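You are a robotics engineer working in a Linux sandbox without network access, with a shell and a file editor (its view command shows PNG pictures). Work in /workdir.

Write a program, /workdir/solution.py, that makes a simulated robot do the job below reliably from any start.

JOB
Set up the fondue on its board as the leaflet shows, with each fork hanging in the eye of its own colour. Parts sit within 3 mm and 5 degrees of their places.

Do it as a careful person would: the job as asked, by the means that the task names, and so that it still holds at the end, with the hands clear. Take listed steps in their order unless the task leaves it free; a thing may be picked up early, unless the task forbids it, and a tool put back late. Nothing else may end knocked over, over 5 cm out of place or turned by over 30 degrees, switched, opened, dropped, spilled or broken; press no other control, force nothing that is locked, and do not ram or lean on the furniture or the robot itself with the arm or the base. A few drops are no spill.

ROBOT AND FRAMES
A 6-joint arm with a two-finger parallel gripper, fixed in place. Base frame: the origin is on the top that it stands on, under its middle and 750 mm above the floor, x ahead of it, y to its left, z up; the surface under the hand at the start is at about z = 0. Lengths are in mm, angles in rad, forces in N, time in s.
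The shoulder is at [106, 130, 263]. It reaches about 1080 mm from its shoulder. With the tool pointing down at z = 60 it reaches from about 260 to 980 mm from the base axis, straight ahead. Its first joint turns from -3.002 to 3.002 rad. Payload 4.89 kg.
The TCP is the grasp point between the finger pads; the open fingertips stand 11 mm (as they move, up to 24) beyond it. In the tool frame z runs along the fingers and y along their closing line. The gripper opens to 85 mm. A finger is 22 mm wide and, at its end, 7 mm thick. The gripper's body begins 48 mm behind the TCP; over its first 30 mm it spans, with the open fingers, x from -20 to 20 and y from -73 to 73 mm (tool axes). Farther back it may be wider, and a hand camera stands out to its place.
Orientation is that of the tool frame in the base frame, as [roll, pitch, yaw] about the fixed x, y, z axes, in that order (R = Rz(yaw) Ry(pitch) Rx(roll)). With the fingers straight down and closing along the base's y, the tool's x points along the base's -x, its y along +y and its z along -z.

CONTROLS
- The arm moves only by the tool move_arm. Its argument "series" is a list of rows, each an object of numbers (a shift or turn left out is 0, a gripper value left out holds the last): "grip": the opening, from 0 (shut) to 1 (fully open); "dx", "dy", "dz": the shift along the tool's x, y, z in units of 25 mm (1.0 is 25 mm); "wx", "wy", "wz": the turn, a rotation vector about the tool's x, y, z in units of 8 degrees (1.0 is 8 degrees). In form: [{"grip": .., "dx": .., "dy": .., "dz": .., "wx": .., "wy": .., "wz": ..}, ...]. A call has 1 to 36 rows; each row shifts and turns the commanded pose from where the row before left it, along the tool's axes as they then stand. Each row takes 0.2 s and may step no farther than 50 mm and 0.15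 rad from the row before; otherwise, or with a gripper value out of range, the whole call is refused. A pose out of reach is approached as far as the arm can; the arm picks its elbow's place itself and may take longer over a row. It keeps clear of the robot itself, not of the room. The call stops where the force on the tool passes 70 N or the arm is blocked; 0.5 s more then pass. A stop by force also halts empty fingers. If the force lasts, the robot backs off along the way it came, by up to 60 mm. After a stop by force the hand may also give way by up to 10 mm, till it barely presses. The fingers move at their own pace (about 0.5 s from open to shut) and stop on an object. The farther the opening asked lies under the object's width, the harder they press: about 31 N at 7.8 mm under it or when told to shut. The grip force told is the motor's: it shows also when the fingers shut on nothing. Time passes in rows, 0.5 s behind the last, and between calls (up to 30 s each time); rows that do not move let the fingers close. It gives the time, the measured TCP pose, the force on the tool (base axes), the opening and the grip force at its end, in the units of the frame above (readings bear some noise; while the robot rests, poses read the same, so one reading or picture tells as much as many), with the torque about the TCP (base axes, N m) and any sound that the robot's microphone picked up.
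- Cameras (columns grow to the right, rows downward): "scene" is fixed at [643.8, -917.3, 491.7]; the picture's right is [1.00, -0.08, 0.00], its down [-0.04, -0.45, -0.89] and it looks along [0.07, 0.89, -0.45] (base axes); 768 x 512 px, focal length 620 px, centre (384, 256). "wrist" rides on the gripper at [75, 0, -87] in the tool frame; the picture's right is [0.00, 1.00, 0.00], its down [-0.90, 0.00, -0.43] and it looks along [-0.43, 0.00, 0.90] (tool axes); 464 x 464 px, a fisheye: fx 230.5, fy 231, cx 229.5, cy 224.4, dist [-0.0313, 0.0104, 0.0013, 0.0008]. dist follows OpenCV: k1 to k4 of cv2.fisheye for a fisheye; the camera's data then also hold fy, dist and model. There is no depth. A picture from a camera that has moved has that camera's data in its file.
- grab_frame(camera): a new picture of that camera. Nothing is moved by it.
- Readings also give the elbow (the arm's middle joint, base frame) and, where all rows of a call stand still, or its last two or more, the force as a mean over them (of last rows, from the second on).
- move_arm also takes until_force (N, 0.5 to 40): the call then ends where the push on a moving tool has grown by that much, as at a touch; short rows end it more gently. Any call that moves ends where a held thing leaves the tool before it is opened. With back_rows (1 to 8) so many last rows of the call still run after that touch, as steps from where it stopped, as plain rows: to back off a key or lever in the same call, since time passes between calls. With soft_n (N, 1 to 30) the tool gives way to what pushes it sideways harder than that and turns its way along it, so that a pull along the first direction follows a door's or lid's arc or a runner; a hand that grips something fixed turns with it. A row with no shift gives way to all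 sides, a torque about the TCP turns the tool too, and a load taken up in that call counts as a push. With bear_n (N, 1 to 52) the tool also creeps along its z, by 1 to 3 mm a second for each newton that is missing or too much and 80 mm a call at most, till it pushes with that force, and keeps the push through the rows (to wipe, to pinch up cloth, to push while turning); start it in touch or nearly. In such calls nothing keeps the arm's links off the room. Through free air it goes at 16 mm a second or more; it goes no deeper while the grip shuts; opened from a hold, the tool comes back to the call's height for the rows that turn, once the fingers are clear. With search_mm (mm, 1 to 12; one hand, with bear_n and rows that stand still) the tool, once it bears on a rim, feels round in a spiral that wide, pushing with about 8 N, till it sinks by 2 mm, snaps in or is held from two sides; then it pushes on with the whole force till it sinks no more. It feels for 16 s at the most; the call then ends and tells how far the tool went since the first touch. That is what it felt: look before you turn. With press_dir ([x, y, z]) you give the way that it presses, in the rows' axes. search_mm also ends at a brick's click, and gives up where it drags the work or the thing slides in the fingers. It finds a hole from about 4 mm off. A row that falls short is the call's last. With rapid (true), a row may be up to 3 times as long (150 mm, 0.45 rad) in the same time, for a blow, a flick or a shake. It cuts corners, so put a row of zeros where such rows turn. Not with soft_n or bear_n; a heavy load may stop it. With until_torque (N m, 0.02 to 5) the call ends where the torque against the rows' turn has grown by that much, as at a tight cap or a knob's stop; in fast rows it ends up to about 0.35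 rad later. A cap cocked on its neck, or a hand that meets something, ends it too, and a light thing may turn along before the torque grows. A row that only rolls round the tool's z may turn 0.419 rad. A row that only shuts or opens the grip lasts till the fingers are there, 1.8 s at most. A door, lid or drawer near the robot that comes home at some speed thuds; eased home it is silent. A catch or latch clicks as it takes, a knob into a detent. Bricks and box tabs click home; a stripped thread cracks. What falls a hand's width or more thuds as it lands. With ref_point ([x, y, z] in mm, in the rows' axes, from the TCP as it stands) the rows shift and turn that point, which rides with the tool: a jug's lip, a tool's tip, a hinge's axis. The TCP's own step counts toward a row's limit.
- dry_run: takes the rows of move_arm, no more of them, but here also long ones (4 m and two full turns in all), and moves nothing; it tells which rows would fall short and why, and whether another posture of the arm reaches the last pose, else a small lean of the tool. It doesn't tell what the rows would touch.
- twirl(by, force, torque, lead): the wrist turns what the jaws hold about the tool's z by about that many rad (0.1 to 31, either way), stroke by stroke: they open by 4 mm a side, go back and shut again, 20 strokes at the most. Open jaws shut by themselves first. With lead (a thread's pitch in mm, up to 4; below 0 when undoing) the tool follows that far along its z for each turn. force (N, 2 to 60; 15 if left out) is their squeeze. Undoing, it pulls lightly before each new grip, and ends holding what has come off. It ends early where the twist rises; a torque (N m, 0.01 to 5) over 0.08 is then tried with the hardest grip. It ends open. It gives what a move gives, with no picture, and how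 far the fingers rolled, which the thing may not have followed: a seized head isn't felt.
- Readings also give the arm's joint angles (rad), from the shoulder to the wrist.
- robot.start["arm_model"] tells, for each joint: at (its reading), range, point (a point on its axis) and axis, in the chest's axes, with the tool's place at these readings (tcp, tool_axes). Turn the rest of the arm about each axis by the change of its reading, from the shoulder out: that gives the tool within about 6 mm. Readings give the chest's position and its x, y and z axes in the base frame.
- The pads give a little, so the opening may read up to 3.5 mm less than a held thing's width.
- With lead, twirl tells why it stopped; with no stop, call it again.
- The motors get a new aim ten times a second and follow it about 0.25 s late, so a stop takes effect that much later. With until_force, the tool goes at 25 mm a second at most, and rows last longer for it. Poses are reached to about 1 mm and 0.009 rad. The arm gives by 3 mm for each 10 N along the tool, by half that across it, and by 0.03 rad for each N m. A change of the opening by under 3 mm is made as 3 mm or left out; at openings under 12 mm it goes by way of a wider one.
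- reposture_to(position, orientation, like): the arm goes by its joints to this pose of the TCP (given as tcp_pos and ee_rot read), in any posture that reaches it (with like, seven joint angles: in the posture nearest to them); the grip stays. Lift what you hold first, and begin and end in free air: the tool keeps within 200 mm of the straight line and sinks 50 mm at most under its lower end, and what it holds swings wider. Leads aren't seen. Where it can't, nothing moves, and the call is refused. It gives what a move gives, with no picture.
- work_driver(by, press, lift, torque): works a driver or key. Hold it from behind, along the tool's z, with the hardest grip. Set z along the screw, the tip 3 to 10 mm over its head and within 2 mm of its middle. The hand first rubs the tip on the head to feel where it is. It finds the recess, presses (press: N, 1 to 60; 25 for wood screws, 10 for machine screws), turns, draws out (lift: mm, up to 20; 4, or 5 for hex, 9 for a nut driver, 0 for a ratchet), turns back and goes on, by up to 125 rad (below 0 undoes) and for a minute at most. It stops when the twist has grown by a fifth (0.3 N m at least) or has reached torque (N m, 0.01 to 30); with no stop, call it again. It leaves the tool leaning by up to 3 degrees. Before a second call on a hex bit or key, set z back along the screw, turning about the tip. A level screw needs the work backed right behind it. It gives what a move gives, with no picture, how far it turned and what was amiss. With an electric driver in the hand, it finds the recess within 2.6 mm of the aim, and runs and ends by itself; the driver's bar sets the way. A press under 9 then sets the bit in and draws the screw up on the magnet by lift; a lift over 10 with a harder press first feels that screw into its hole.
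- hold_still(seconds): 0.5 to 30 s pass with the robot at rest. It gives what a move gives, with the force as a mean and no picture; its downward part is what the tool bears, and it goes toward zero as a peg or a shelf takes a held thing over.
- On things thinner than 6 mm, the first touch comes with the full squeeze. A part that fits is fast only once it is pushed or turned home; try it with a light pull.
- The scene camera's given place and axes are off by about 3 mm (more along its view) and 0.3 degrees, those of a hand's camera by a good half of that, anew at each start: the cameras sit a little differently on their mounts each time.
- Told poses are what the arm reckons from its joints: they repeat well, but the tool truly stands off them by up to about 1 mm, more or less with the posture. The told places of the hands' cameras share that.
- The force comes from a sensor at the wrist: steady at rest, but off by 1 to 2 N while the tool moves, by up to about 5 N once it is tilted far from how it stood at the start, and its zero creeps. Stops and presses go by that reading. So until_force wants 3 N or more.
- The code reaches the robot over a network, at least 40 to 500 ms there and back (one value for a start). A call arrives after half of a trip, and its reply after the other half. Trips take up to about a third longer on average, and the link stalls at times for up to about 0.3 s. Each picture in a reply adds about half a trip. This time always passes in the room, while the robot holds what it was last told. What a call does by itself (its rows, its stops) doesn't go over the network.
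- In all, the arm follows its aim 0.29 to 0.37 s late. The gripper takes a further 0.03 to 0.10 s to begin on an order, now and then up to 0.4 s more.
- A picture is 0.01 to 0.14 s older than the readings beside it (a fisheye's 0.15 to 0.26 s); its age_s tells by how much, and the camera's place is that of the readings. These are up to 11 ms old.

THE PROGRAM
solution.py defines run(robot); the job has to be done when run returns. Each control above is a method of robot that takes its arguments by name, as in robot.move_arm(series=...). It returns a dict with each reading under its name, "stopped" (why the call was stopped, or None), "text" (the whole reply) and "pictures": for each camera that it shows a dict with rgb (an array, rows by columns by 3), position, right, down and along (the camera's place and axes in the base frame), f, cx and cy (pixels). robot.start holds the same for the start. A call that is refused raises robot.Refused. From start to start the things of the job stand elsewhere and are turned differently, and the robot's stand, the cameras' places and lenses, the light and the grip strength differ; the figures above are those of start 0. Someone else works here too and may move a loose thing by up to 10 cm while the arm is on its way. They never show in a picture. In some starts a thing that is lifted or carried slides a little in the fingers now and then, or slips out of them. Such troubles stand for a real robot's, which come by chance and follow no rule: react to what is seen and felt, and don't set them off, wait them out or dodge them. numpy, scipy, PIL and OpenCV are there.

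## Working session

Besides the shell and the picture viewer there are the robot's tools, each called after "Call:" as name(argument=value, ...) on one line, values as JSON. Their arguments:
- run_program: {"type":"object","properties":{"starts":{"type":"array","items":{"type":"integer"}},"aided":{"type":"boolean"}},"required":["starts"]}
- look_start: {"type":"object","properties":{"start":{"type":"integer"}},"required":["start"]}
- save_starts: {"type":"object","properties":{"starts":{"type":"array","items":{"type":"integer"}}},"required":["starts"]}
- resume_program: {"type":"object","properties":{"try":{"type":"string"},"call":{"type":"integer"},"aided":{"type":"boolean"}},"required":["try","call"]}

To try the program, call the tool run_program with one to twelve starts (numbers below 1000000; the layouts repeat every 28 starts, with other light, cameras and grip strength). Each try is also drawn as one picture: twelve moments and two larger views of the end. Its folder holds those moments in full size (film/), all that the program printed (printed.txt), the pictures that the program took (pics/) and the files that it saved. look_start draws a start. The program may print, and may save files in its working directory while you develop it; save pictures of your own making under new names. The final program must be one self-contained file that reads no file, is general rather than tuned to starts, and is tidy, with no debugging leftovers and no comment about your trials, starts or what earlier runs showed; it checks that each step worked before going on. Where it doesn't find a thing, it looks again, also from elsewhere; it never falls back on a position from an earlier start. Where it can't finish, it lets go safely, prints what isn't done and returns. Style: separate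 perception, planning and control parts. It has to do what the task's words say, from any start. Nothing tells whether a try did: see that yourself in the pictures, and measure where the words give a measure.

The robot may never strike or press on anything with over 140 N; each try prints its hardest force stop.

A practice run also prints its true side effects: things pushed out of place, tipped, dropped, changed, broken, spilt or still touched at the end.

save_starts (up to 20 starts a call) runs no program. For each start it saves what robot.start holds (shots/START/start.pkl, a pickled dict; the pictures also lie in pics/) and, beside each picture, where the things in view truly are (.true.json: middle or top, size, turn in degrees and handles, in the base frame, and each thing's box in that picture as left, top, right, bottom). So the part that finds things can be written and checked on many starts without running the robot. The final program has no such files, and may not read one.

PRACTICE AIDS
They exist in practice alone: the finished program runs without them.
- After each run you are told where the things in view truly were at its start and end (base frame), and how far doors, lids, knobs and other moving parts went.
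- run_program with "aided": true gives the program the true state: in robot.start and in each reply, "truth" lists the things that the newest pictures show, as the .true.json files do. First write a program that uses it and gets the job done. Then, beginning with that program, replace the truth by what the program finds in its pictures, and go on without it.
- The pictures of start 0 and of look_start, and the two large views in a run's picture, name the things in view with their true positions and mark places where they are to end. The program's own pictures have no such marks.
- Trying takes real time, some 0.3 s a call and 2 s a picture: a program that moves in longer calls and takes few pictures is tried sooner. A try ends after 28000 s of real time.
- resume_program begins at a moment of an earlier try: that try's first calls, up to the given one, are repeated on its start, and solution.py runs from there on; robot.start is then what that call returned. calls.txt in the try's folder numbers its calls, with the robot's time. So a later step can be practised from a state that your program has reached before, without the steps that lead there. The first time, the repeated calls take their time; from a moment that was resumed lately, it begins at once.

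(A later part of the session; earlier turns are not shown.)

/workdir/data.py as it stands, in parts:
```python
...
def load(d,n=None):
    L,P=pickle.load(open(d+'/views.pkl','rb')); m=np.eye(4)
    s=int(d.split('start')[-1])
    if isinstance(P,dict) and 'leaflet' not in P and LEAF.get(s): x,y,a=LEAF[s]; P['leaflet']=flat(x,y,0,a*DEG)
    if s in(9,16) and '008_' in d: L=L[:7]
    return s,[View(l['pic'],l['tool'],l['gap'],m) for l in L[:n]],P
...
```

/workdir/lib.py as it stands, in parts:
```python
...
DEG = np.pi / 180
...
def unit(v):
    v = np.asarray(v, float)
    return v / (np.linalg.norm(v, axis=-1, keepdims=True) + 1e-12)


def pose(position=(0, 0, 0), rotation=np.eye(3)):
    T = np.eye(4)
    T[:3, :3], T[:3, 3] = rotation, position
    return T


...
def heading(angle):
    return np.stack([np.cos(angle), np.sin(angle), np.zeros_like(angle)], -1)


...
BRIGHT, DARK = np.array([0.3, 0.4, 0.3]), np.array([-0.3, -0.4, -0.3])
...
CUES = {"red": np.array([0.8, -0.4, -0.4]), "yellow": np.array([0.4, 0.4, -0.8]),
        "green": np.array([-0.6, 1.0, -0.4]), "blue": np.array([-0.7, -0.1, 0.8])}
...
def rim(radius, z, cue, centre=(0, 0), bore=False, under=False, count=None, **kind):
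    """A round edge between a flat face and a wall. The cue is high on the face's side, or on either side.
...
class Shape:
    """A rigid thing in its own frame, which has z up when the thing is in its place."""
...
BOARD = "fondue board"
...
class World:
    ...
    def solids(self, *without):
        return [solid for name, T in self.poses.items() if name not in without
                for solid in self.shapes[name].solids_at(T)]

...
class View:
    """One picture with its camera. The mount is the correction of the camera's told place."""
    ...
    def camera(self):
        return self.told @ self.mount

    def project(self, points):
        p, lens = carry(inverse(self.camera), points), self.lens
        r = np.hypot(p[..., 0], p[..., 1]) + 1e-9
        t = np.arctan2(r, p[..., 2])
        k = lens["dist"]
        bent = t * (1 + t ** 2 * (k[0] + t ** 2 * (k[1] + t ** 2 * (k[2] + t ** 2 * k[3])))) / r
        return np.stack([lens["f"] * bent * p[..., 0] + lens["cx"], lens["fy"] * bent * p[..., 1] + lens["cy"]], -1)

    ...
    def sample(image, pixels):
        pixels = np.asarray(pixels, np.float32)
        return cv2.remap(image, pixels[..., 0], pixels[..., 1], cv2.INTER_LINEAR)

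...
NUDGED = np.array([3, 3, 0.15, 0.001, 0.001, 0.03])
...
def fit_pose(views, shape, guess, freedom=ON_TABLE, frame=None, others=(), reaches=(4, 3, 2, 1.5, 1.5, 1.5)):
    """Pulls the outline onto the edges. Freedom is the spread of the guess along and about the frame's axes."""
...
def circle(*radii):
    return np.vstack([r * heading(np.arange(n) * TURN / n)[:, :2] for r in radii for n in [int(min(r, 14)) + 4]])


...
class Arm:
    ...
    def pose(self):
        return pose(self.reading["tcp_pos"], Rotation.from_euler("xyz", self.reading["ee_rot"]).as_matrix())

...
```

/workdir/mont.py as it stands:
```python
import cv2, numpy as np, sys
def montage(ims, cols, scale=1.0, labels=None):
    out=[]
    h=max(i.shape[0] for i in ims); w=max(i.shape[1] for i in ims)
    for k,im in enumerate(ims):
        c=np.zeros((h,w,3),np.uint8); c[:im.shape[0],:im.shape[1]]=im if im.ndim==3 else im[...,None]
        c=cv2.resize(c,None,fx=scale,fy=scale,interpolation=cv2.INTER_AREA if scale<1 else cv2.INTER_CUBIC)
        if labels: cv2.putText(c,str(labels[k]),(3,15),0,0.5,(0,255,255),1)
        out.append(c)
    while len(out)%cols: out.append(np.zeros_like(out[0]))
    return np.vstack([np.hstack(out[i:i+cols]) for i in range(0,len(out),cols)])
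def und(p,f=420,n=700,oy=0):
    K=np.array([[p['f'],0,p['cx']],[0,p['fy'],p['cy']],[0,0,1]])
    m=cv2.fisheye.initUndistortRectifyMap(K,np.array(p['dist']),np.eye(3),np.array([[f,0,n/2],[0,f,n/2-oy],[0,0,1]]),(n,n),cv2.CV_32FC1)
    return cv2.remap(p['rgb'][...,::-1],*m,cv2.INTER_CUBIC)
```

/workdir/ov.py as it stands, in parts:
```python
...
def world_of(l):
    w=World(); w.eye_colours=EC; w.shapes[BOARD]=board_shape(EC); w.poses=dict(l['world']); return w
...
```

```bash
cd /workdir && cat > g1.py <<'E'
from ov import *
O=pickle.load(open('eyeviews.pkl','rb'))
for o in sorted(O,key=lambda o:o['off']):
    c,eye,_,_=o['eye']
    T=o['tool']@o['in_hand']
    print(o['run'],o['i'],c,'off %.1f tilt %s h %.1f told %.1f v%d'%(o['off'],o['tilt'],o['h'],T[2,3]-eye[2],o['verdict']),np.round(o['force'],1))
E
python3 g1.py; sed -n 1,60p src/e2_grasp.py
```

```text
032_start2001 56 red off -19.4 tilt 0 h 77.9 told 78.4 v-1 [-2.3 -0.3  3.4]
033_start1015 46 red off -18.7 tilt 8 h 79.0 told 78.9 v-1 [1.2 4.4 1.8]
032_start2008 97 yellow off -17.8 tilt 1 h 79.3 told 78.5 v-1 [0.6 3.  0.5]
032_start2006 57 red off -17.2 tilt 0 h 79.1 told 78.3 v-1 [ 0.2 -1.9 -0.7]
032_start2002 82 blue off -16.8 tilt 0 h 76.1 told 78.2 v-1 [ 1.2 -1.6 -2.9]
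032_start2004 85 yellow off -16.4 tilt 0 h 77.1 told 77.1 v-1 [-1.4  1.7  0.5]
032_start2005 55 red off -16.3 tilt 1 h 77.9 told 77.6 v-1 [ 2.1  3.6 -1.1]
032_start2002 73 green off -16.3 tilt 0 h 76.1 told 78.0 v-1 [ 0.6 -1.4 -3.1]
033_start2015 57 red off -16.1 tilt 7 h 78.0 told 78.7 v-1 [ 1.2 -3.8  0.9]
032_start2007 67 green off -16.0 tilt 0 h 77.9 told 77.5 v-1 [-0.3 -0.4  0.5]
032_start2005 67 green off -15.0 tilt 1 h 78.9 told 78.1 v0 [ 1.2  2.8 -1.4]
032_start2004 71 yellow off -15.0 tilt 0 h 76.1 told 78.0 v-1 [-1.   2.   0.5]
032_start2006 86 blue off -14.8 tilt 0 h 78.1 told 78.1 v-1 [ 0.1 -2.6 -0.2]
033_start2012 59 yellow off -14.0 tilt 7 h 85.1 told 84.4 v-1 [0.4 1.  1.9]
033_start2013 65 yellow off -13.9 tilt 8 h 79.0 told 78.1 v-1 [ 1.2 -1.9  0.5]
033_start2012 77 blue off -13.7 tilt 6 h 79.1 told 78.2 v-1 [0.4 0.6 1.7]
032_start1015 67 blue off -13.5 tilt 5 h 79.0 told 78.1 v0 [0.2 1.9 1.3]
033_start1019 75 red off -13.5 tilt 7 h 85.3 told 85.2 v-1 [-1.3 -1.5  0.4]
033_start2008 91 blue off -13.3 tilt 7 h 85.4 told 84.4 v0 [0.  2.9 0.8]
033_start2014 79 green off -13.2 tilt 7 h 85.1 told 84.4 v0 [0.5 1.2 0.7]
033_start1015 54 yellow off -13.2 tilt 5 h 85.0 told 85.0 v0 [1.2 2.8 2.3]
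033_start2003 79 blue off -12.4 tilt 7 h 84.9 told 83.6 v-1 [-3.  -0.9  5.8]
033_start2013 48 red off -12.3 tilt 4 h 85.0 told 85.6 v-1 [-2.8 -0.3 -0.5]
033_start2011 81 blue off -12.2 tilt 7 h 84.9 told 83.9 v0 [-2.  -0.3 -0.1]
033_start2015 74 blue off -12.2 tilt 4 h 85.0 told 86.6 v0 [ 2.  -5.   0.8]
033_start2003 50 red off -12.0 tilt 4 h 79.9 told 79.3 v-1 [-2.2  1.  -2.3]
033_start2007 83 yellow off -12.0 tilt 7 h 77.9 told 77.6 v-1 [-0.5  0.3  0.9]
032_start2001 75 blue off -6.9 tilt 2 h 78.9 told 78.7 v0 [-2.8  0.7  3.1]
032_start2007 62 yellow off -5.9 tilt 1 h 77.9 told 78.3 v0 [-0.6  0.3  0.9]
032_start1015 48 red off -5.3 tilt 1 h 78.0 told 78.1 v0 [1.6 3.8 1.4]
032_start2008 77 red off -5.2 tilt 1 h 79.3 told 78.7 v0 [-0.2  1.4  1.4]
033_start2014 74 yellow off -3.6 tilt 7 h 79.1 told 78.1 v0 [-0.   0.6  0.4]
033_start2012 66 green off -3.5 tilt 7 h 78.1 told 78.0 v0 [0.6 0.9 0.5]
033_start2011 76 green off -3.4 tilt 7 h 77.9 told 78.1 v0 [-1.2 -0.7 -0.4]
033_start1019 82 yellow off -3.1 tilt 7 h 78.3 told 78.6 v0 [-0.5 -2.2 -1.4]
033_start2008 57 red off -2.5 tilt 9 h 79.4 told 78.1 v0 [-0.1  1.8  0.7]
033_start2008 74 yellow off -2.3 tilt 4 h 78.4 told 77.8 v0 [0.1 3.3 1.3]
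032_start2006 58 red off -2.3 tilt 0 h 78.1 told 77.7 v0 [ 0. -2. -1.]
033_start2003 72 green off -2.2 tilt 7 h 78.9 told 78.0 v0 [-2.1 -0.1  4.1]
033_start2011 61 yellow off -2.0 tilt 4 h 77.9 told 78.1 v0 [-1.2 -1.2  0.2]
032_start2002 83 blue off -2.0 tilt 0 h 76.1 told 78.5 v0 [ 1.1 -1.7 -2.8]
032_start2008 98 yellow off -2.0 tilt 1 h 79.3 told 78.6 v0 [0.3 3.2 1. ]
032_start2008 104 yellow off -2.0 tilt 1 h 78.3 told 78.0 v0 [0.9 3.5 0.7]
033_start2003 57 yellow off -1.9 tilt 5 h 78.9 told 78.4 v0 [-1.2  1.5 -2.3]
033_start2015 207 blue off -1.9 tilt 1 h 78.5 told 78.5 v0 [-0.3 -3.   1.2]
032_start2007 68 green off -1.8 tilt 0 h 78.9 told 77.9 v0 [-0.2 -0.5  0.4]
033_start1015 70 yellow off -1.8 tilt 5 h 78.0 told 78.4 v0 [0.7 1.8 1.6]
033_start2015 64 yellow off -1.8 tilt 8 h 78.0 told 77.9 v0 [ 0.9 -3.8  1.5]
032_start2004 86 yellow off -1.5 tilt 0 h 77.1 told 77.5 v0 [-1.5  1.8  0.2]
033_start1019 93 blue off -1.5 tilt 5 h 77.3 told 78.0 v0 [-1.2 -1.7 -0.7]
032_start2001 57 red off -1.5 tilt 1 h 78.9 told 78.8 v0 [-1.7 -0.2  3.4]
033_start1015 84 green off -1.4 tilt 8 h 79.0 told 77.8 v0 [0.6 1.4 1.2]
032_start2005 56 red off -1.1 tilt 2 h 77.9 told 77.8 v0 [ 2.1  3.6 -0.9]
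033_start2014 68 red off -1.1 tilt 5 h 78.1 told 77.8 v0 [0.2 0.9 0.6]
033_start2011 56 red off -1.1 tilt 4 h 76.9 told 77.1 v0 [-1.9 -0.9  0.9]
033_start1019 87 green off -1.1 tilt 4 h 77.3 told 78.5 v0 [-0.9 -2.7 -1.4]
032_start2008 111 yellow off -1.0 tilt 0 h 78.3 told 78.1 v0 [0.6 3.4 0.3]
033_start2008 83 green off -0.9 tilt 5 h 79.4 told 78.7 v0 [-0.4  2.6  0.4]
033_start2007 96 green off -0.9 tilt 0 h 78.9 told 77.7 v0 [-0.6  0.6  0.8]
033_start2013 72 green off -0.8 tilt 8 h 78.0 told 77.7 v0 [ 1.5 -1.8  0.2]
033_start2013 66 yellow off -0.7 tilt 8 h 78.0 told 78.0 v0 [ 0.9 -1.5  0.3]
032_start2006 87 blue off -0.6 tilt 0 h 79.1 told 78.5 v0 [-0.1 -2.3 -0.2]
033_start2012 78 blue off -0.5 tilt 6 h 78.1 told 77.8 v0 [-0.   0.6  0.6]
033_start2015 58 red off -0.5 tilt 6 h 77.0 told 78.4 v0 [ 1.4 -3.9  0.6]
033_start2007 66 red off -0.4 tilt 3 h 77.9 told 78.2 v0 [-0.7  0.1  0.8]
033_start2014 91 green off -0.4 tilt 3 h 78.1 told 77.8 v0 [0.1 0.7 0.3]
032_start2006 78 green off -0.3 tilt 1 h 78.1 told 77.4 v0 [-0.2 -2.3 -0.4]
033_start2014 96 blue off -0.2 tilt 0 h 78.1 told 77.6 v0 [ 0.5  0.5 -0.4]
032_start2008 106 yellow off -0.1 tilt 0 h 78.3 told 78.3 v0 [0.8 3.5 1.3]
032_start2004 72 yellow off -0.1 tilt 0 h 75.1 told 77.7 v0 [-0.8  1.6  0.9]
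032_start2008 129 blue off -0.1 tilt 0 h 78.3 told 77.8 v0 [0.3 4.  1.2]
032_start2005 68 green off 0.0 tilt 1 h 78.9 told 77.9 v0 [ 0.8  3.2 -1. ]
032_start1019 62 yellow off 0.1 tilt 1 h 78.3 told 78.4 v0 [ 0.1 -0.7 -1.2]
032_start2002 56 red off 0.1 tilt 1 h 78.1 told 78.8 v0 [ 0.6 -1.7 -2.5]
032_start2004 79 yellow off 0.2 tilt 1 h 79.1 told 78.8 v0 [-1.4  2.   0.2]
033_start2012 54 red off 0.2 tilt 5 h 77.1 told 77.7 v0 [-0.2  0.   1.1]
033_start2007 89 green off 0.2 tilt 0 h 77.9 told 77.8 v-1 [-0.5  1.4  1.2]
032_start1019 56 red off 0.4 tilt 0 h 77.3 told 78.1 v0 [-0.7 -1.9 -0.4]
032_start1015 62 green off 0.5 tilt 1 h 77.0 told 76.8 v0 [0.4 2.1 1.4]
033_start2008 104 blue off 0.5 tilt 0 h 78.4 told 78.2 v0 [0.7 2.  1.4]
032_start2004 107 blue off 0.6 tilt 0 h 78.1 told 78.2 v0 [-2.2  2.6  0.1]
032_start2004 92 yellow off 0.6 tilt 0 h 78.1 told 78.1 v0 [-1.8  1.5 -0.3]
033_start2007 104 blue off 0.7 tilt 0 h 78.9 told 78.1 v0 [ 0.3 -0.4  0.7]
032_start2002 74 green off 0.7 tilt 0 h 76.1 told 78.5 v0 [ 1.  -1.7 -2.6]
032_start2008 113 yellow off 0.9 tilt 1 h 79.3 told 78.7 v0 [0.8 2.8 1.2]
032_start2008 121 green off 0.9 tilt 0 h 78.3 told 78.3 v0 [0.8 3.3 1.2]
032_start2002 65 yellow off 0.9 tilt 1 h 77.1 told 78.5 v0 [ 0.7 -1.8 -2.7]
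033_start1015 47 red off 0.9 tilt 8 h 80.0 told 79.0 v0 [1.4 4.6 2. ]
032_start2005 62 yellow off 1.1 tilt 1 h 78.9 told 78.1 v0 [ 1.7  4.  -0.7]
032_start2003 62 yellow off 1.1 tilt 1 h 78.9 told 78.2 v0 [-2.1  1.4 -2.4]
032_start1015 56 yellow off 1.3 tilt 0 h 78.0 told 77.6 v0 [1.3 3.  1.3]
033_start2003 51 red off 1.3 tilt 5 h 77.9 told 77.9 v0 [-2.2  1.2 -1.7]
032_start2006 67 yellow off 1.3 tilt 0 h 78.1 told 78.3 v0 [ 0.3 -2.3 -0.4]
032_start2003 54 red off 1.7 tilt 0 h 78.9 told 77.4 v0 [-2.2 -0.6  5. ]
033_start2015 69 green off 1.7 tilt 4 h 78.0 told 78.3 v0 [ 1.6 -1.9  0.8]
032_start2004 63 red off 1.8 tilt 0 h 78.1 told 78.0 v0 [-1.7  2.   0.9]
032_start2001 68 green off 1.9 tilt 0 h 77.9 told 77.9 v0 [-3.1  1.2  2.5]
033_start1015 89 blue off 2.0 tilt 1 h 78.0 told 77.9 v0 [0.1 1.7 1.7]
032_start2005 74 blue off 2.0 tilt 0 h 78.9 told 78.2 v0 [ 1.4  3.  -1.1]
033_start2013 77 blue off 2.0 tilt 4 h 78.0 told 78.7 v0 [-0.4  2.2  0.1]
032_start2004 97 green off 2.3 tilt 0 h 77.1 told 77.9 v0 [0.  1.7 2. ]
033_start1019 76 red off 2.4 tilt 7 h 78.3 told 78.2 v0 [-0.5 -1.  -1. ]
033_start2013 49 red off 2.4 tilt 4 h 77.0 told 77.7 v0 [-2.4  0.  -0.2]
033_start2007 84 yellow off 2.5 tilt 7 h 77.9 told 77.6 v0 [-0.6  0.4  0.9]
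033_start2011 90 blue off 2.6 tilt 1 h 76.9 told 77.3 v0 [-1.8 -1.1 -0.8]
033_start2003 80 blue off 2.7 tilt 7 h 79.9 told 79.0 v0 [-2.8 -1.2  4.9]
032_start2008 90 yellow off 2.7 tilt 1 h 78.3 told 78.1 v0 [0.5 3.3 0.7]
032_start2008 92 yellow off 2.7 tilt 1 h 78.3 told 78.1 v0 [0.7 3.  0.5]
033_start2012 60 yellow off 2.8 tilt 7 h 79.1 told 78.3 v0 [0.7 1.3 1.2]
032_start2007 54 red off 3.9 tilt 1 h 77.9 told 78.3 v0 [-1.2  1.3  0.9]
032_start2001 62 yellow off 5.3 tilt 1 h 77.9 told 78.2 v0 [ 0.8 -0.3  2.5]
033_start2013 71 green off 11.7 tilt 7 h 78.0 told 77.6 v1 [ 1.3 -1.8  0.8]
033_start2014 73 yellow off 12.5 tilt 7 h 80.1 told 79.1 v1 [-0.1  0.5  0.7]
033_start2007 76 yellow off 12.6 tilt 17 h 82.9 told 80.2 v1 [-0.6 -0.2  4.8]
033_start2012 65 green off 12.6 tilt 7 h 79.1 told 78.0 v1 [0.6 0.6 0.8]
033_start1019 92 blue off 12.7 tilt 5 h 78.3 told 78.7 v1 [-1.  -1.7 -0.6]
033_start1015 69 yellow off 12.8 tilt 5 h 85.0 told 85.8 v1 [1.4 1.3 1.6]
033_start1019 81 yellow off 12.8 tilt 7 h 85.3 told 85.7 v1 [-1.3 -1.5 -0.3]
033_start2007 75 yellow off 13.1 tilt 13 h 83.9 told 82.3 v1 [-0.8 -0.   0.4]
032_start2006 77 green off 13.1 tilt 1 h 80.1 told 79.1 v1 [ 0.5 -2.2  0.2]
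033_start2014 67 red off 13.2 tilt 5 h 79.1 told 78.5 v1 [-0.6  1.  -0.3]
033_start2003 71 green off 13.3 tilt 7 h 78.9 told 77.9 v1 [-1.9 -0.2  4.2]
032_start2008 105 yellow off 13.4 tilt 0 h 78.3 told 78.0 v1 [0.6 3.6 0.5]
033_start2011 75 green off 13.6 tilt 8 h 77.9 told 78.0 v1 [-1.4 -1.1  0. ]
033_start2003 56 yellow off 13.6 tilt 5 h 84.9 told 84.2 v1 [-1.8  1.6 -2. ]
032_start2007 69 green off 13.7 tilt 0 h 78.9 told 78.0 v1 [-0.4 -1.   0.8]
032_start2004 78 yellow off 13.8 tilt 1 h 79.1 told 79.1 v1 [-1.7  1.4  0.3]
032_start2004 73 yellow off 14.1 tilt 0 h 76.1 told 78.0 v1 [-2.   1.4  0.8]
033_start2008 56 red off 14.2 tilt 8 h 78.4 told 77.7 v1 [0.1 1.2 1.2]
033_start2015 63 yellow off 14.3 tilt 8 h 85.0 told 85.0 v1 [ 0.8 -3.9  0.9]
032_start2004 80 yellow off 14.4 tilt 1 h 79.1 told 78.9 v1 [-1.2  1.5  0.5]
032_start2002 55 red off 14.5 tilt 1 h 78.1 told 78.0 v1 [ 0.8 -1.8 -2.6]
032_start2001 67 green off 14.9 tilt 0 h 77.9 told 77.7 v1 [-2.5  0.9  3. ]
032_start1019 61 yellow off 15.0 tilt 1 h 77.3 told 78.1 v1 [-1.  -1.9 -1.3]
032_start1019 63 yellow off 15.0 tilt 1 h 77.3 told 77.1 v1 [-0.8 -2.1 -0.3]
032_start2003 61 yellow off 15.1 tilt 1 h 78.9 told 78.1 v1 [-1.4  0.8 -2.2]
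032_start2003 63 yellow off 15.2 tilt 1 h 77.9 told 77.6 v1 [-1.5  0.9 -2.9]
032_start2005 61 yellow off 15.3 tilt 1 h 78.9 told 78.1 v1 [ 0.9  3.7 -0.6]
032_start1015 55 yellow off 15.3 tilt 0 h 78.0 told 78.1 v1 [0.7 2.8 1.3]
033_start2008 82 green off 15.3 tilt 6 h 79.4 told 78.4 v1 [-0.3  2.7  1.1]
032_start2006 66 yellow off 15.5 tilt 0 h 79.1 told 78.8 v1 [ 0.2 -2.1 -0.6]
032_start1015 61 green off 15.6 tilt 1 h 79.0 told 78.8 v1 [1.1 2.1 1.4]
032_start2004 87 yellow off 15.9 tilt 1 h 79.1 told 78.5 v1 [-1.2  1.9  0.7]
033_start2007 74 yellow off 16.3 tilt 9 h 79.9 told 78.4 v1 [-0.8 -0.3  0.6]
032_start1019 55 red off 16.3 tilt 1 h 78.3 told 79.0 v1 [-1.1 -2.  -0.8]
032_start2003 53 red off 16.4 tilt 0 h 78.9 told 78.0 v1 [-2.8 -0.8  5.5]
033_start1015 83 green off 16.4 tilt 8 h 78.0 told 77.9 v1 [0.3 0.7 1.4]
032_start2002 64 yellow off 16.5 tilt 1 h 77.1 told 78.2 v1 [ 0.7 -1.7 -2.5]
032_start2008 99 yellow off 16.9 tilt 1 h 78.3 told 78.1 v1 [0.7 3.  0.5]
032_start2005 73 blue off 17.0 tilt 0 h 78.9 told 77.8 v1 [ 2.4  2.6 -1.5]
032_start2004 62 red off 17.2 tilt 1 h 79.1 told 79.0 v1 [-1.2  1.9  1. ]
032_start2008 91 yellow off 18.0 tilt 1 h 78.3 told 77.8 v1 [0.1 2.8 1.1]
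032_start2008 112 yellow off 19.3 tilt 0 h 78.3 told 78.1 v1 [0.7 3.  0.4]
032_start2008 85 yellow off 19.3 tilt 2 h 79.3 told 78.1 v1 [-0.2  3.1  0.7]


# ======================================================================================
# Planning: holds and transfers
# ======================================================================================

PAD_HALF_WIDTH, BACK_OFF, LIFT = 11.0, 85.0, 30.0
DETOUR_PRICE = 1.5


@dataclass
class Hold:
    tool: np.ndarray  # the tool's pose in the part's frame
    width: float  # of what the fingers close on
    play: float  # how much wider than that they open
    cost: float
    seats: bool = True  # False if it only serves to bring the part to a free spot
    tip_up: np.ndarray = field(default_factory=ORIGIN.copy)  # undoes how the part tips as the fingers close on it
    release: np.ndarray = field(default_factory=ORIGIN.copy)  # how the part is tilted when it is let go

    @property
    def entry(self):
        """The tool's pose in the part's frame before the fingers close."""
        return self.tip_up @ self.tool


def pad_corners(width):
    return np.array([(x * PAD_HALF_WIDTH, y * (width / 2 + 7), fingertip(width)) for x in (-1, 1) for y in (-1, 1)])


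def pinch(width, lean):
    """The pose of a tool whose pads reach down to z = 0 and close on the z axis."""
    T = hand_down(0, lean) @ shift(0.7 * PAD_HALF_WIDTH * np.clip(lean / (30 * DEG), -1, 1), 0, -fingertip(width))
    return moved(T, -Z * carry(T, pad_corners(width))[:, 2].min())


def far_cup_holds():
    """At the end of the arm's reach, slanted fingers take the cup by its near wall and tip it up."""
    pivot = shift(27.3, 0, 18.5)
    return [Hold(flat(25.8, 0, 13.8, side * 90 * DEG) @ pinch(6, 0), 6, 17, 1 + 0.05 * slant,
                 tip_up=pivot @ spin(Y, slant * DEG) @ inverse(pivot) @ shift(0.5, 0, -1.8))
            for side in (-1, 1) for slant in (15, 22, 28, 33, 38)]


def fork_holds():
    """To be hung, a fork is held from behind, with its tines before the camera. To be laid elsewhere, any way."""
    def hold(ahead, depth, yaw, lean, width, cost, seats):
        tool = inverse(lying(0, 0, 0, 0)) @ flat(ahead, 0, -depth, yaw) @ pinch(width, lean * DEG)
        return Hold(tool, width, 29 - width, cost, seats)

    found = [hold(-20, depth, np.pi, lean, 14, 0.03 * abs(lean - 42) + 0.2 * (9 - depth), True)
             for lean in (25, 35, 45) for depth in (9, 4.5)]
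    places = (-18, 14, 0), (30, 3.5, 0.5), (-55, 14, 2.5), (70, 3.5, 3)
    sides = (0, 0), (np.pi, 1.5)
    return found + [hold(ahead, 4.5, yaw, lean, width, cost + extra, False)
                    for (ahead, width, cost), (yaw, extra), lean in product(places, sides, (0, 15, 25, 35, 45))]


def righting_holds(name):
    """A toppled part is swung up about the fingers' closing line, and drops onto its foot from a small tilt.
```

```bash
cd /workdir && cat > g2.py <<'E'
from ov import *
O=pickle.load(open('eyeviews.pkl','rb'))
def tile(o):
    v=View(o['pic'],o['tool'],o['gap'],o['mount']); c,eye,off,cov=o['eye']
    p=v.project(eye); x0,y0=(p-(24,32)).astype(int); S=5
    im=cv2.resize(np.ascontiguousarray(v.rgb[y0:y0+60,x0:x0+48,::-1]).astype(np.uint8),None,fx=S,fy=S,interpolation=cv2.INTER_CUBIC)
    q=(v.project(eye-Z)-(x0,y0)+0.5)*S; cv2.circle(im,tuple(q.astype(int)),2,(255,0,255),-1)
    return im
def sheet(sel,name): cv2.imwrite(name,montage([tile(o) for o in sel],8,1.0,[f"{o['run'][-4:]}:{o['i']} {o['off']:.0f} h{o['h']:.0f} v{o['verdict']}" for o in sel]))
far=[o for o in O if o['off']<-9]
far=[o for o in far if o['verdict']==0]+[o for o in far if o['verdict']!=0][:9]
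inn=[o for o in O if abs(o['off'])<9]
inn=[o for o in inn if o['verdict']!=0]+[o for o in inn if o['eye'][0]=='green'][:7]+[o for o in inn if o['eye'][0]!='green'][::7][:8]
sheet(far+inn,'v/a.png')
E
python3 g2.py
```

```text
(no output)
```

View /workdir/v/a.png

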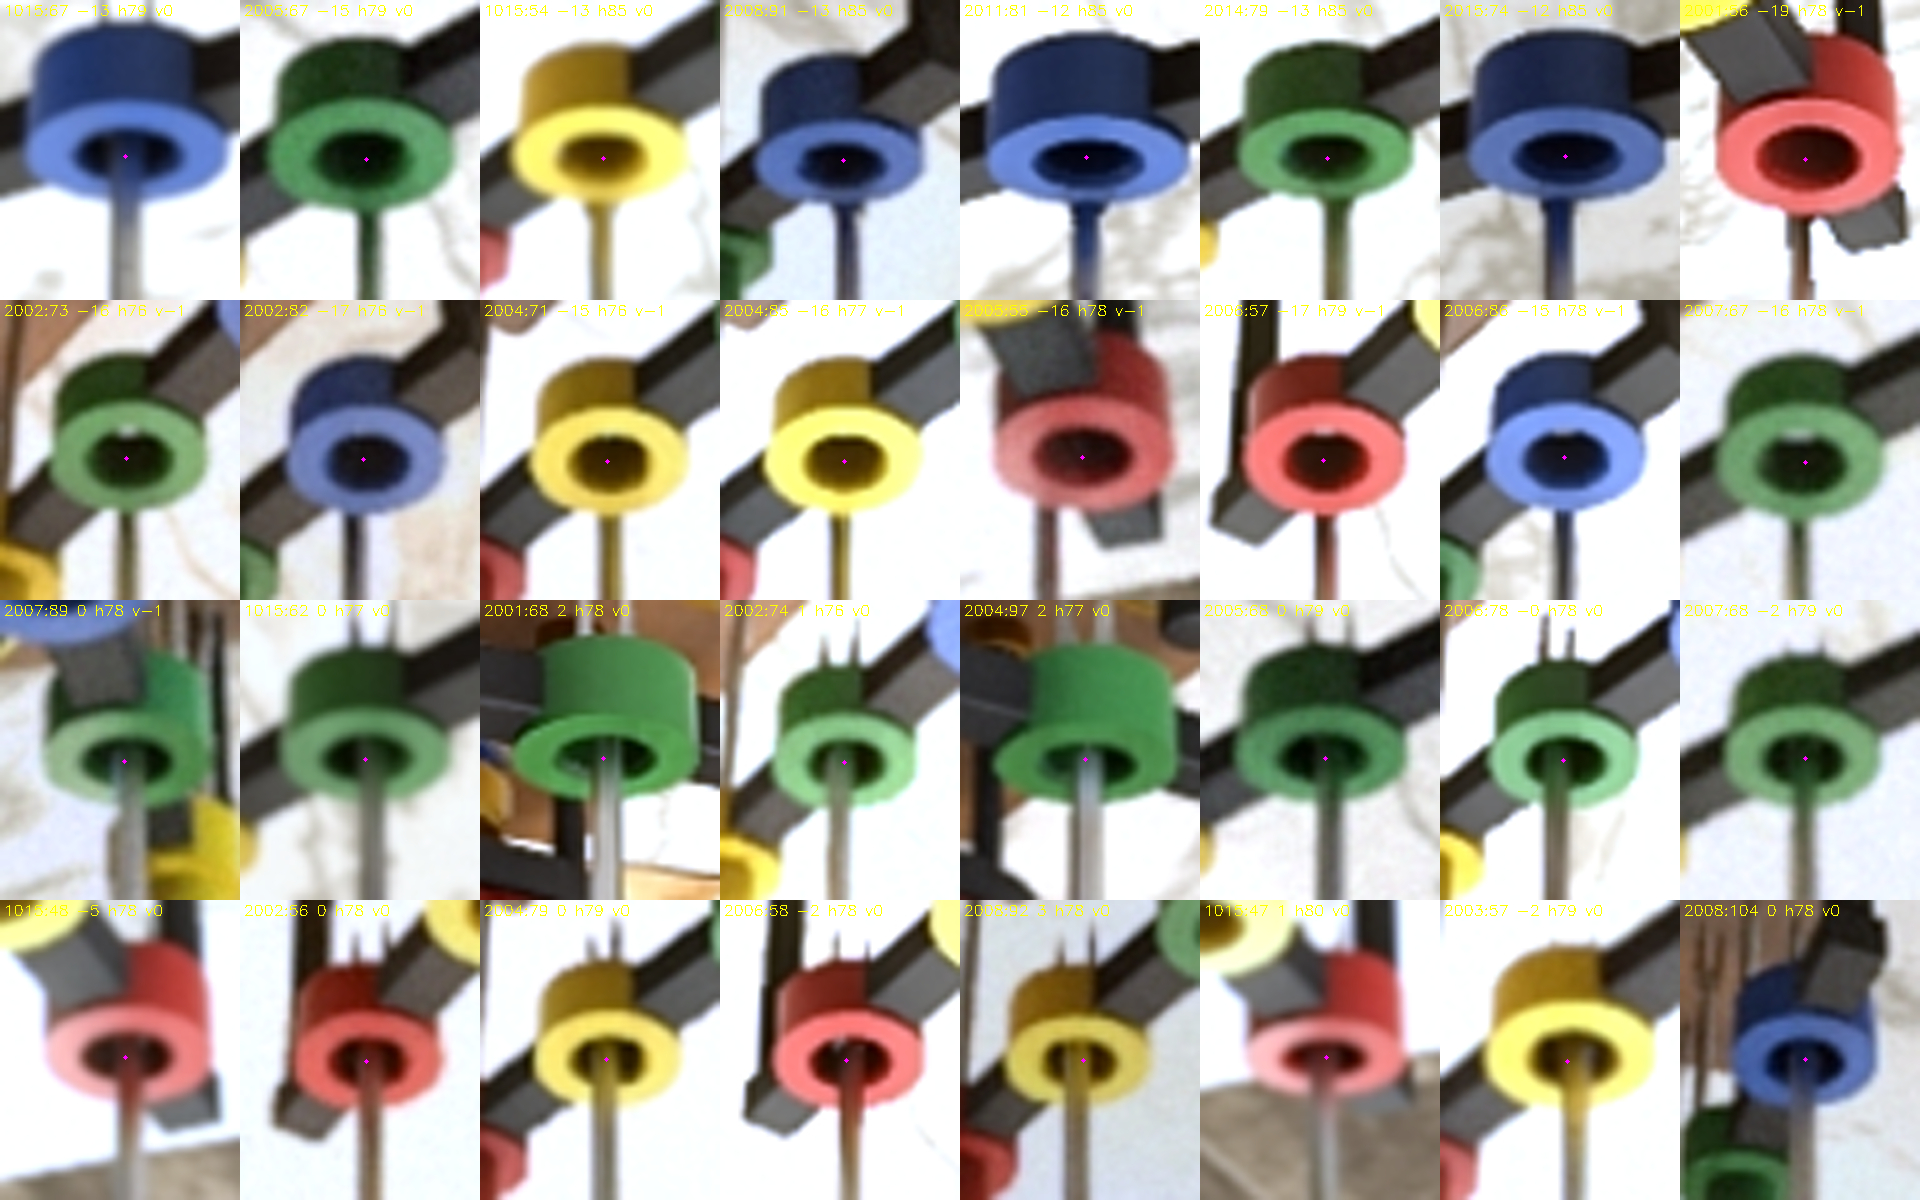

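```bash
cd /workdir && cat > g3.py <<'E'
from ov import *
O=pickle.load(open('eyeviews.pkl','rb'))
for o in O:
    if o['run']=='032_start1015' and o['i']==67: o['off']=0
def stripes(v,eye,radii):
    facing = np.arctan2(*(-(v.camera[:3, 3] - eye))[1::-1])
    arcs = eye - Z + np.multiply.outer(radii, heading(facing + np.arange(-60, 61, 5) * DEG))
    far=View.sample(v.rgb, v.project(arcs))
    left, middle, right = far[:, :-12], far[:, 6:-6], far[:, 12:]
    stripe = np.sqrt(np.maximum(np.sum((middle - left) * (middle - right), -1), 0))
    return 2 * stripe / np.linalg.norm(left + right, axis=-1)
R={}
for o in O:
    if o['off']>9: continue
    v=View(o['pic'],o['tool'],o['gap'],o['mount']); c,eye,_,_=o['eye']
    sh=Shape(np.concatenate([rim(11.6, -1, CUES[c], contour=True), rim(6.4, -1, BRIGHT, bore=True)]),[],np.zeros((0,4)))
    f=fit_pose([v],sh,pose(eye),NUDGED,others=world_of(o).solids(c+' fork',BOARD),reaches=(2,1.5,1.5))
    e2=f.pose[:3,3]
    for nm,e in (('raw',eye),('fit',e2)):
        for rn,radii in (('8-10',(8,9,10)),('8.5-9.5',(8.5,9,9.5)),('7.5-10.5',(7.5,8.25,9,9.75,10.5))):
            s=stripes(v,e,radii)
            R.setdefault((nm,rn,'mean'),[]).append((o['off']<-9,s.mean(0).max(),o['run'][-4:],o['i']))
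            R.setdefault((nm,rn,'minmax'),[]).append((o['off']<-9,s.max(1).min(),o['run'][-4:],o['i']))
            R.setdefault((nm,rn,'maxmin'),[]).append((o['off']<-9,s.min(0).max(),o['run'][-4:],o['i']))
    R.setdefault('d',[]).append(np.linalg.norm(e2-eye))
print(np.percentile(R.pop('d'),(50,90,100)))
for k,l in R.items():
    b=sorted([round(float(x[1]),3) for x in l if x[0]])[::-1][:6]; t=sorted([round(float(x[1]),3) for x in l if not x[0]])[:6]
    print(k,'behind',b,'in',t)
E
python3 g3.py
```

```text
[0.5  1.21 1.95]
('raw', '8-10', 'mean') behind [0.285, 0.263, 0.252, 0.239, 0.209, 0.197] in [0.17, 0.204, 0.243, 0.277, 0.305, 0.314]
('raw', '8-10', 'minmax') behind [0.264, 0.252, 0.206, 0.201, 0.175, 0.159] in [0.099, 0.166, 0.198, 0.211, 0.222, 0.274]
('raw', '8-10', 'maxmin') behind [0.264, 0.248, 0.206, 0.201, 0.159, 0.141] in [0.099, 0.14, 0.166, 0.198, 0.222, 0.272]
('raw', '8.5-9.5', 'mean') behind [0.278, 0.275, 0.236, 0.21, 0.2, 0.185] in [0.177, 0.209, 0.212, 0.287, 0.313, 0.316]
('raw', '8.5-9.5', 'minmax') behind [0.254, 0.238, 0.218, 0.201, 0.184, 0.165] in [0.149, 0.187, 0.194, 0.201, 0.284, 0.293]
('raw', '8.5-9.5', 'maxmin') behind [0.254, 0.238, 0.218, 0.201, 0.184, 0.165] in [0.149, 0.187, 0.19, 0.194, 0.28, 0.284]
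('raw', '7.5-10.5', 'mean') behind [0.283, 0.266, 0.264, 0.249, 0.235, 0.205] in [0.161, 0.21, 0.262, 0.265, 0.281, 0.295]
('raw', '7.5-10.5', 'minmax') behind [0.26, 0.207, 0.201, 0.182, 0.17, 0.16] in [0.052, 0.085, 0.124, 0.148, 0.175, 0.198]
('raw', '7.5-10.5', 'maxmin') behind [0.26, 0.201, 0.2, 0.175, 0.147, 0.145] in [0.046, 0.052, 0.124, 0.126, 0.148, 0.175]
('fit', '8-10', 'mean') behind [0.296, 0.263, 0.253, 0.244, 0.197, 0.197] in [0.164, 0.211, 0.215, 0.29, 0.297, 0.306]
('fit', '8-10', 'minmax') behind [0.217, 0.197, 0.188, 0.176, 0.17, 0.17] in [0.125, 0.172, 0.203, 0.212, 0.257, 0.272]
('fit', '8-10', 'maxmin') behind [0.217, 0.197, 0.184, 0.176, 0.17, 0.17] in [0.109, 0.156, 0.172, 0.203, 0.249, 0.272]
('fit', '8.5-9.5', 'mean') behind [0.273, 0.234, 0.233, 0.219, 0.195, 0.18] in [0.18, 0.208, 0.218, 0.296, 0.3, 0.312]
('fit', '8.5-9.5', 'minmax') behind [0.238, 0.22, 0.206, 0.188, 0.18, 0.169] in [0.15, 0.194, 0.212, 0.257, 0.277, 0.295]
('fit', '8.5-9.5', 'maxmin') behind [0.238, 0.22, 0.206, 0.188, 0.18, 0.169] in [0.144, 0.189, 0.194, 0.257, 0.277, 0.295]
('fit', '7.5-10.5', 'mean') behind [0.318, 0.288, 0.268, 0.262, 0.226, 0.207] in [0.179, 0.209, 0.235, 0.278, 0.296, 0.296]
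('fit', '7.5-10.5', 'minmax') behind [0.21, 0.205, 0.179, 0.168, 0.167, 0.148] in [0.11, 0.156, 0.212, 0.219, 0.228, 0.244]
('fit', '7.5-10.5', 'maxmin') behind [0.21, 0.205, 0.179, 0.168, 0.157, 0.141] in [0.11, 0.144, 0.156, 0.21, 0.211, 0.244]
```

```bash
cd /workdir && cat > g4.py <<'E'
from ov import *
O=pickle.load(open('eyeviews.pkl','rb'))
for o in O:
    if o['run']=='032_start1015' and o['i']==67: o['off']=0
R={}
for o in O:
    if o['off']>9: continue
    v=View(o['pic'],o['tool'],o['gap'],o['mount']); c,eye,_,_=o['eye']
    away=unit((eye-v.camera[:3,3])*(1,1,0)); ac=np.cross(Z,away)
    for depths in ((0,1,2),(1,2,3),(2,3,4),(0,2,4)):
      for k in (6,7):
        p=eye-Z+np.multiply.outer(depths,away)[:,None]+np.multiply.outer(np.arange(-7,7.1,.5),ac)[None]
        g=(View.sample(v.rgb,v.project(p))@BRIGHT).mean(0)
        l,m,r=g[:-2*k],g[k:-k],g[2*k:]
        R.setdefault((depths,k,'min'),[]).append((o['off']<-9,np.max((m-np.maximum(l,r))/m),o['run'][-4:],o['i']))
        R.setdefault((depths,k,'mean'),[]).append((o['off']<-9,np.max((m-(l+r)/2)/m),o['run'][-4:],o['i']))
        # any peak
        pk=np.minimum(g-np.minimum.accumulate(g),g-np.minimum.accumulate(g[::-1])[::-1])/g
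        R.setdefault((depths,0,'peak'),[]).append((o['off']<-9,pk[4:-4].max(),o['run'][-4:],o['i'])) if k==6 else None
for k,l in R.items():
    b=sorted([round(float(x[1]),2) for x in l if x[0]])[::-1][:5]; t=sorted([(round(float(x[1]),2),x[2],x[3]) for x in l if not x[0]])[:8]
    print(k,'behind',b,'in',[x[0] for x in t],t[:2])
E
python3 g4.py
```

```text
((0, 1, 2), 6, 'min') behind [-0.01, -0.11, -0.13, -0.14, -0.15] in [0.02, 0.07, 0.14, 0.17, 0.26, 0.27, 0.28, 0.29] [(0.02, '2002', 83), (0.07, '2005', 62)]
((0, 1, 2), 6, 'mean') behind [0.04, 0.0, -0.04, -0.06, -0.06] in [0.18, 0.34, 0.36, 0.4, 0.4, 0.44, 0.46, 0.46] [(0.18, '2002', 83), (0.34, '2003', 80)]
((0, 1, 2), 0, 'peak') behind [0.16, 0.09, 0.09, 0.05, 0.05] in [0.21, 0.25, 0.25, 0.28, 0.3, 0.31, 0.33, 0.33] [(0.21, '2003', 80), (0.25, '2005', 62)]
((0, 1, 2), 7, 'min') behind [-0.2, -0.2, -0.23, -0.23, -0.24] in [-0.0, 0.06, 0.13, 0.16, 0.24, 0.26, 0.26, 0.27] [(-0.0, '2005', 62), (0.06, '2002', 83)]
((0, 1, 2), 7, 'mean') behind [0.01, -0.09, -0.12, -0.15, -0.15] in [0.24, 0.29, 0.31, 0.37, 0.39, 0.42, 0.42, 0.43] [(0.24, '2002', 83), (0.29, '2005', 62)]
((1, 2, 3), 6, 'min') behind [-0.06, -0.1, -0.11, -0.14, -0.17] in [-0.05, -0.0, 0.06, 0.13, 0.15, 0.15, 0.18, 0.18] [(-0.05, '2005', 62), (-0.0, '2015', 207)]
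((1, 2, 3), 6, 'mean') behind [0.04, -0.01, -0.01, -0.04, -0.05] in [0.23, 0.25, 0.26, 0.28, 0.32, 0.35, 0.37, 0.38] [(0.23, '2002', 83), (0.25, '2005', 62)]
((1, 2, 3), 0, 'peak') behind [0.13, 0.08, 0.07, 0.07, 0.04] in [0.15, 0.16, 0.16, 0.16, 0.21, 0.22, 0.24, 0.26] [(0.15, '1015', 47), (0.16, '2003', 80)]
((1, 2, 3), 7, 'min') behind [-0.19, -0.23, -0.25, -0.25, -0.26] in [-0.17, -0.02, 0.09, 0.1, 0.11, 0.14, 0.15, 0.18] [(-0.17, '2005', 62), (-0.02, '2015', 207)]
((1, 2, 3), 7, 'mean') behind [0.03, -0.1, -0.14, -0.18, -0.2] in [0.17, 0.21, 0.27, 0.29, 0.29, 0.31, 0.31, 0.32] [(0.17, '2005', 62), (0.21, '2003', 80)]
((2, 3, 4), 6, 'min') behind [-0.04, -0.06, -0.14, -0.15, -0.2] in [-0.21, -0.19, -0.02, 0.0, 0.01, 0.01, 0.03, 0.05] [(-0.21, '2005', 62), (-0.19, '2015', 207)]
((2, 3, 4), 6, 'mean') behind [0.05, 0.03, -0.02, -0.03, -0.09] in [0.11, 0.14, 0.14, 0.17, 0.18, 0.19, 0.22, 0.22] [(0.11, '2005', 62), (0.14, '2003', 51)]
((2, 3, 4), 0, 'peak') behind [0.11, 0.06, 0.05, 0.04, 0.03] in [0.05, 0.05, 0.06, 0.07, 0.11, 0.12, 0.13, 0.13] [(0.05, '2005', 62), (0.05, '2015', 207)]
((2, 3, 4), 7, 'min') behind [-0.17, -0.19, -0.26, -0.3, -0.31] in [-0.36, -0.25, -0.08, -0.06, -0.04, 0.0, 0.02, 0.03] [(-0.36, '2005', 62), (-0.25, '2015', 207)]
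((2, 3, 4), 7, 'mean') behind [0.04, -0.09, -0.14, -0.15, -0.16] in [0.02, 0.07, 0.07, 0.09, 0.13, 0.13, 0.16, 0.16] [(0.02, '2005', 62), (0.07, '2003', 51)]
((0, 2, 4), 6, 'min') behind [-0.07, -0.11, -0.13, -0.18, -0.22] in [-0.11, -0.1, -0.04, 0.07, 0.09, 0.09, 0.11, 0.14] [(-0.11, '2005', 62), (-0.1, '2015', 207)]
((0, 2, 4), 6, 'mean') behind [0.03, -0.05, -0.05, -0.06, -0.09] in [0.17, 0.19, 0.19, 0.23, 0.25, 0.26, 0.29, 0.29] [(0.17, '2002', 83), (0.19, '2003', 51)]
((0, 2, 4), 0, 'peak') behind [0.11, 0.11, 0.03, 0.02, 0.01] in [0.08, 0.11, 0.11, 0.15, 0.16, 0.17, 0.17, 0.18] [(0.08, '2015', 207), (0.11, '1015', 47)]
((0, 2, 4), 7, 'min') behind [-0.2, -0.26, -0.28, -0.31, -0.31] in [-0.22, -0.13, -0.0, 0.02, 0.03, 0.05, 0.09, 0.11] [(-0.22, '2005', 62), (-0.13, '2015', 207)]
((0, 2, 4), 7, 'mean') behind [0.02, -0.15, -0.16, -0.2, -0.21] in [0.09, 0.14, 0.16, 0.2, 0.21, 0.21, 0.22, 0.24] [(0.09, '2005', 62), (0.14, '2003', 51)]
```

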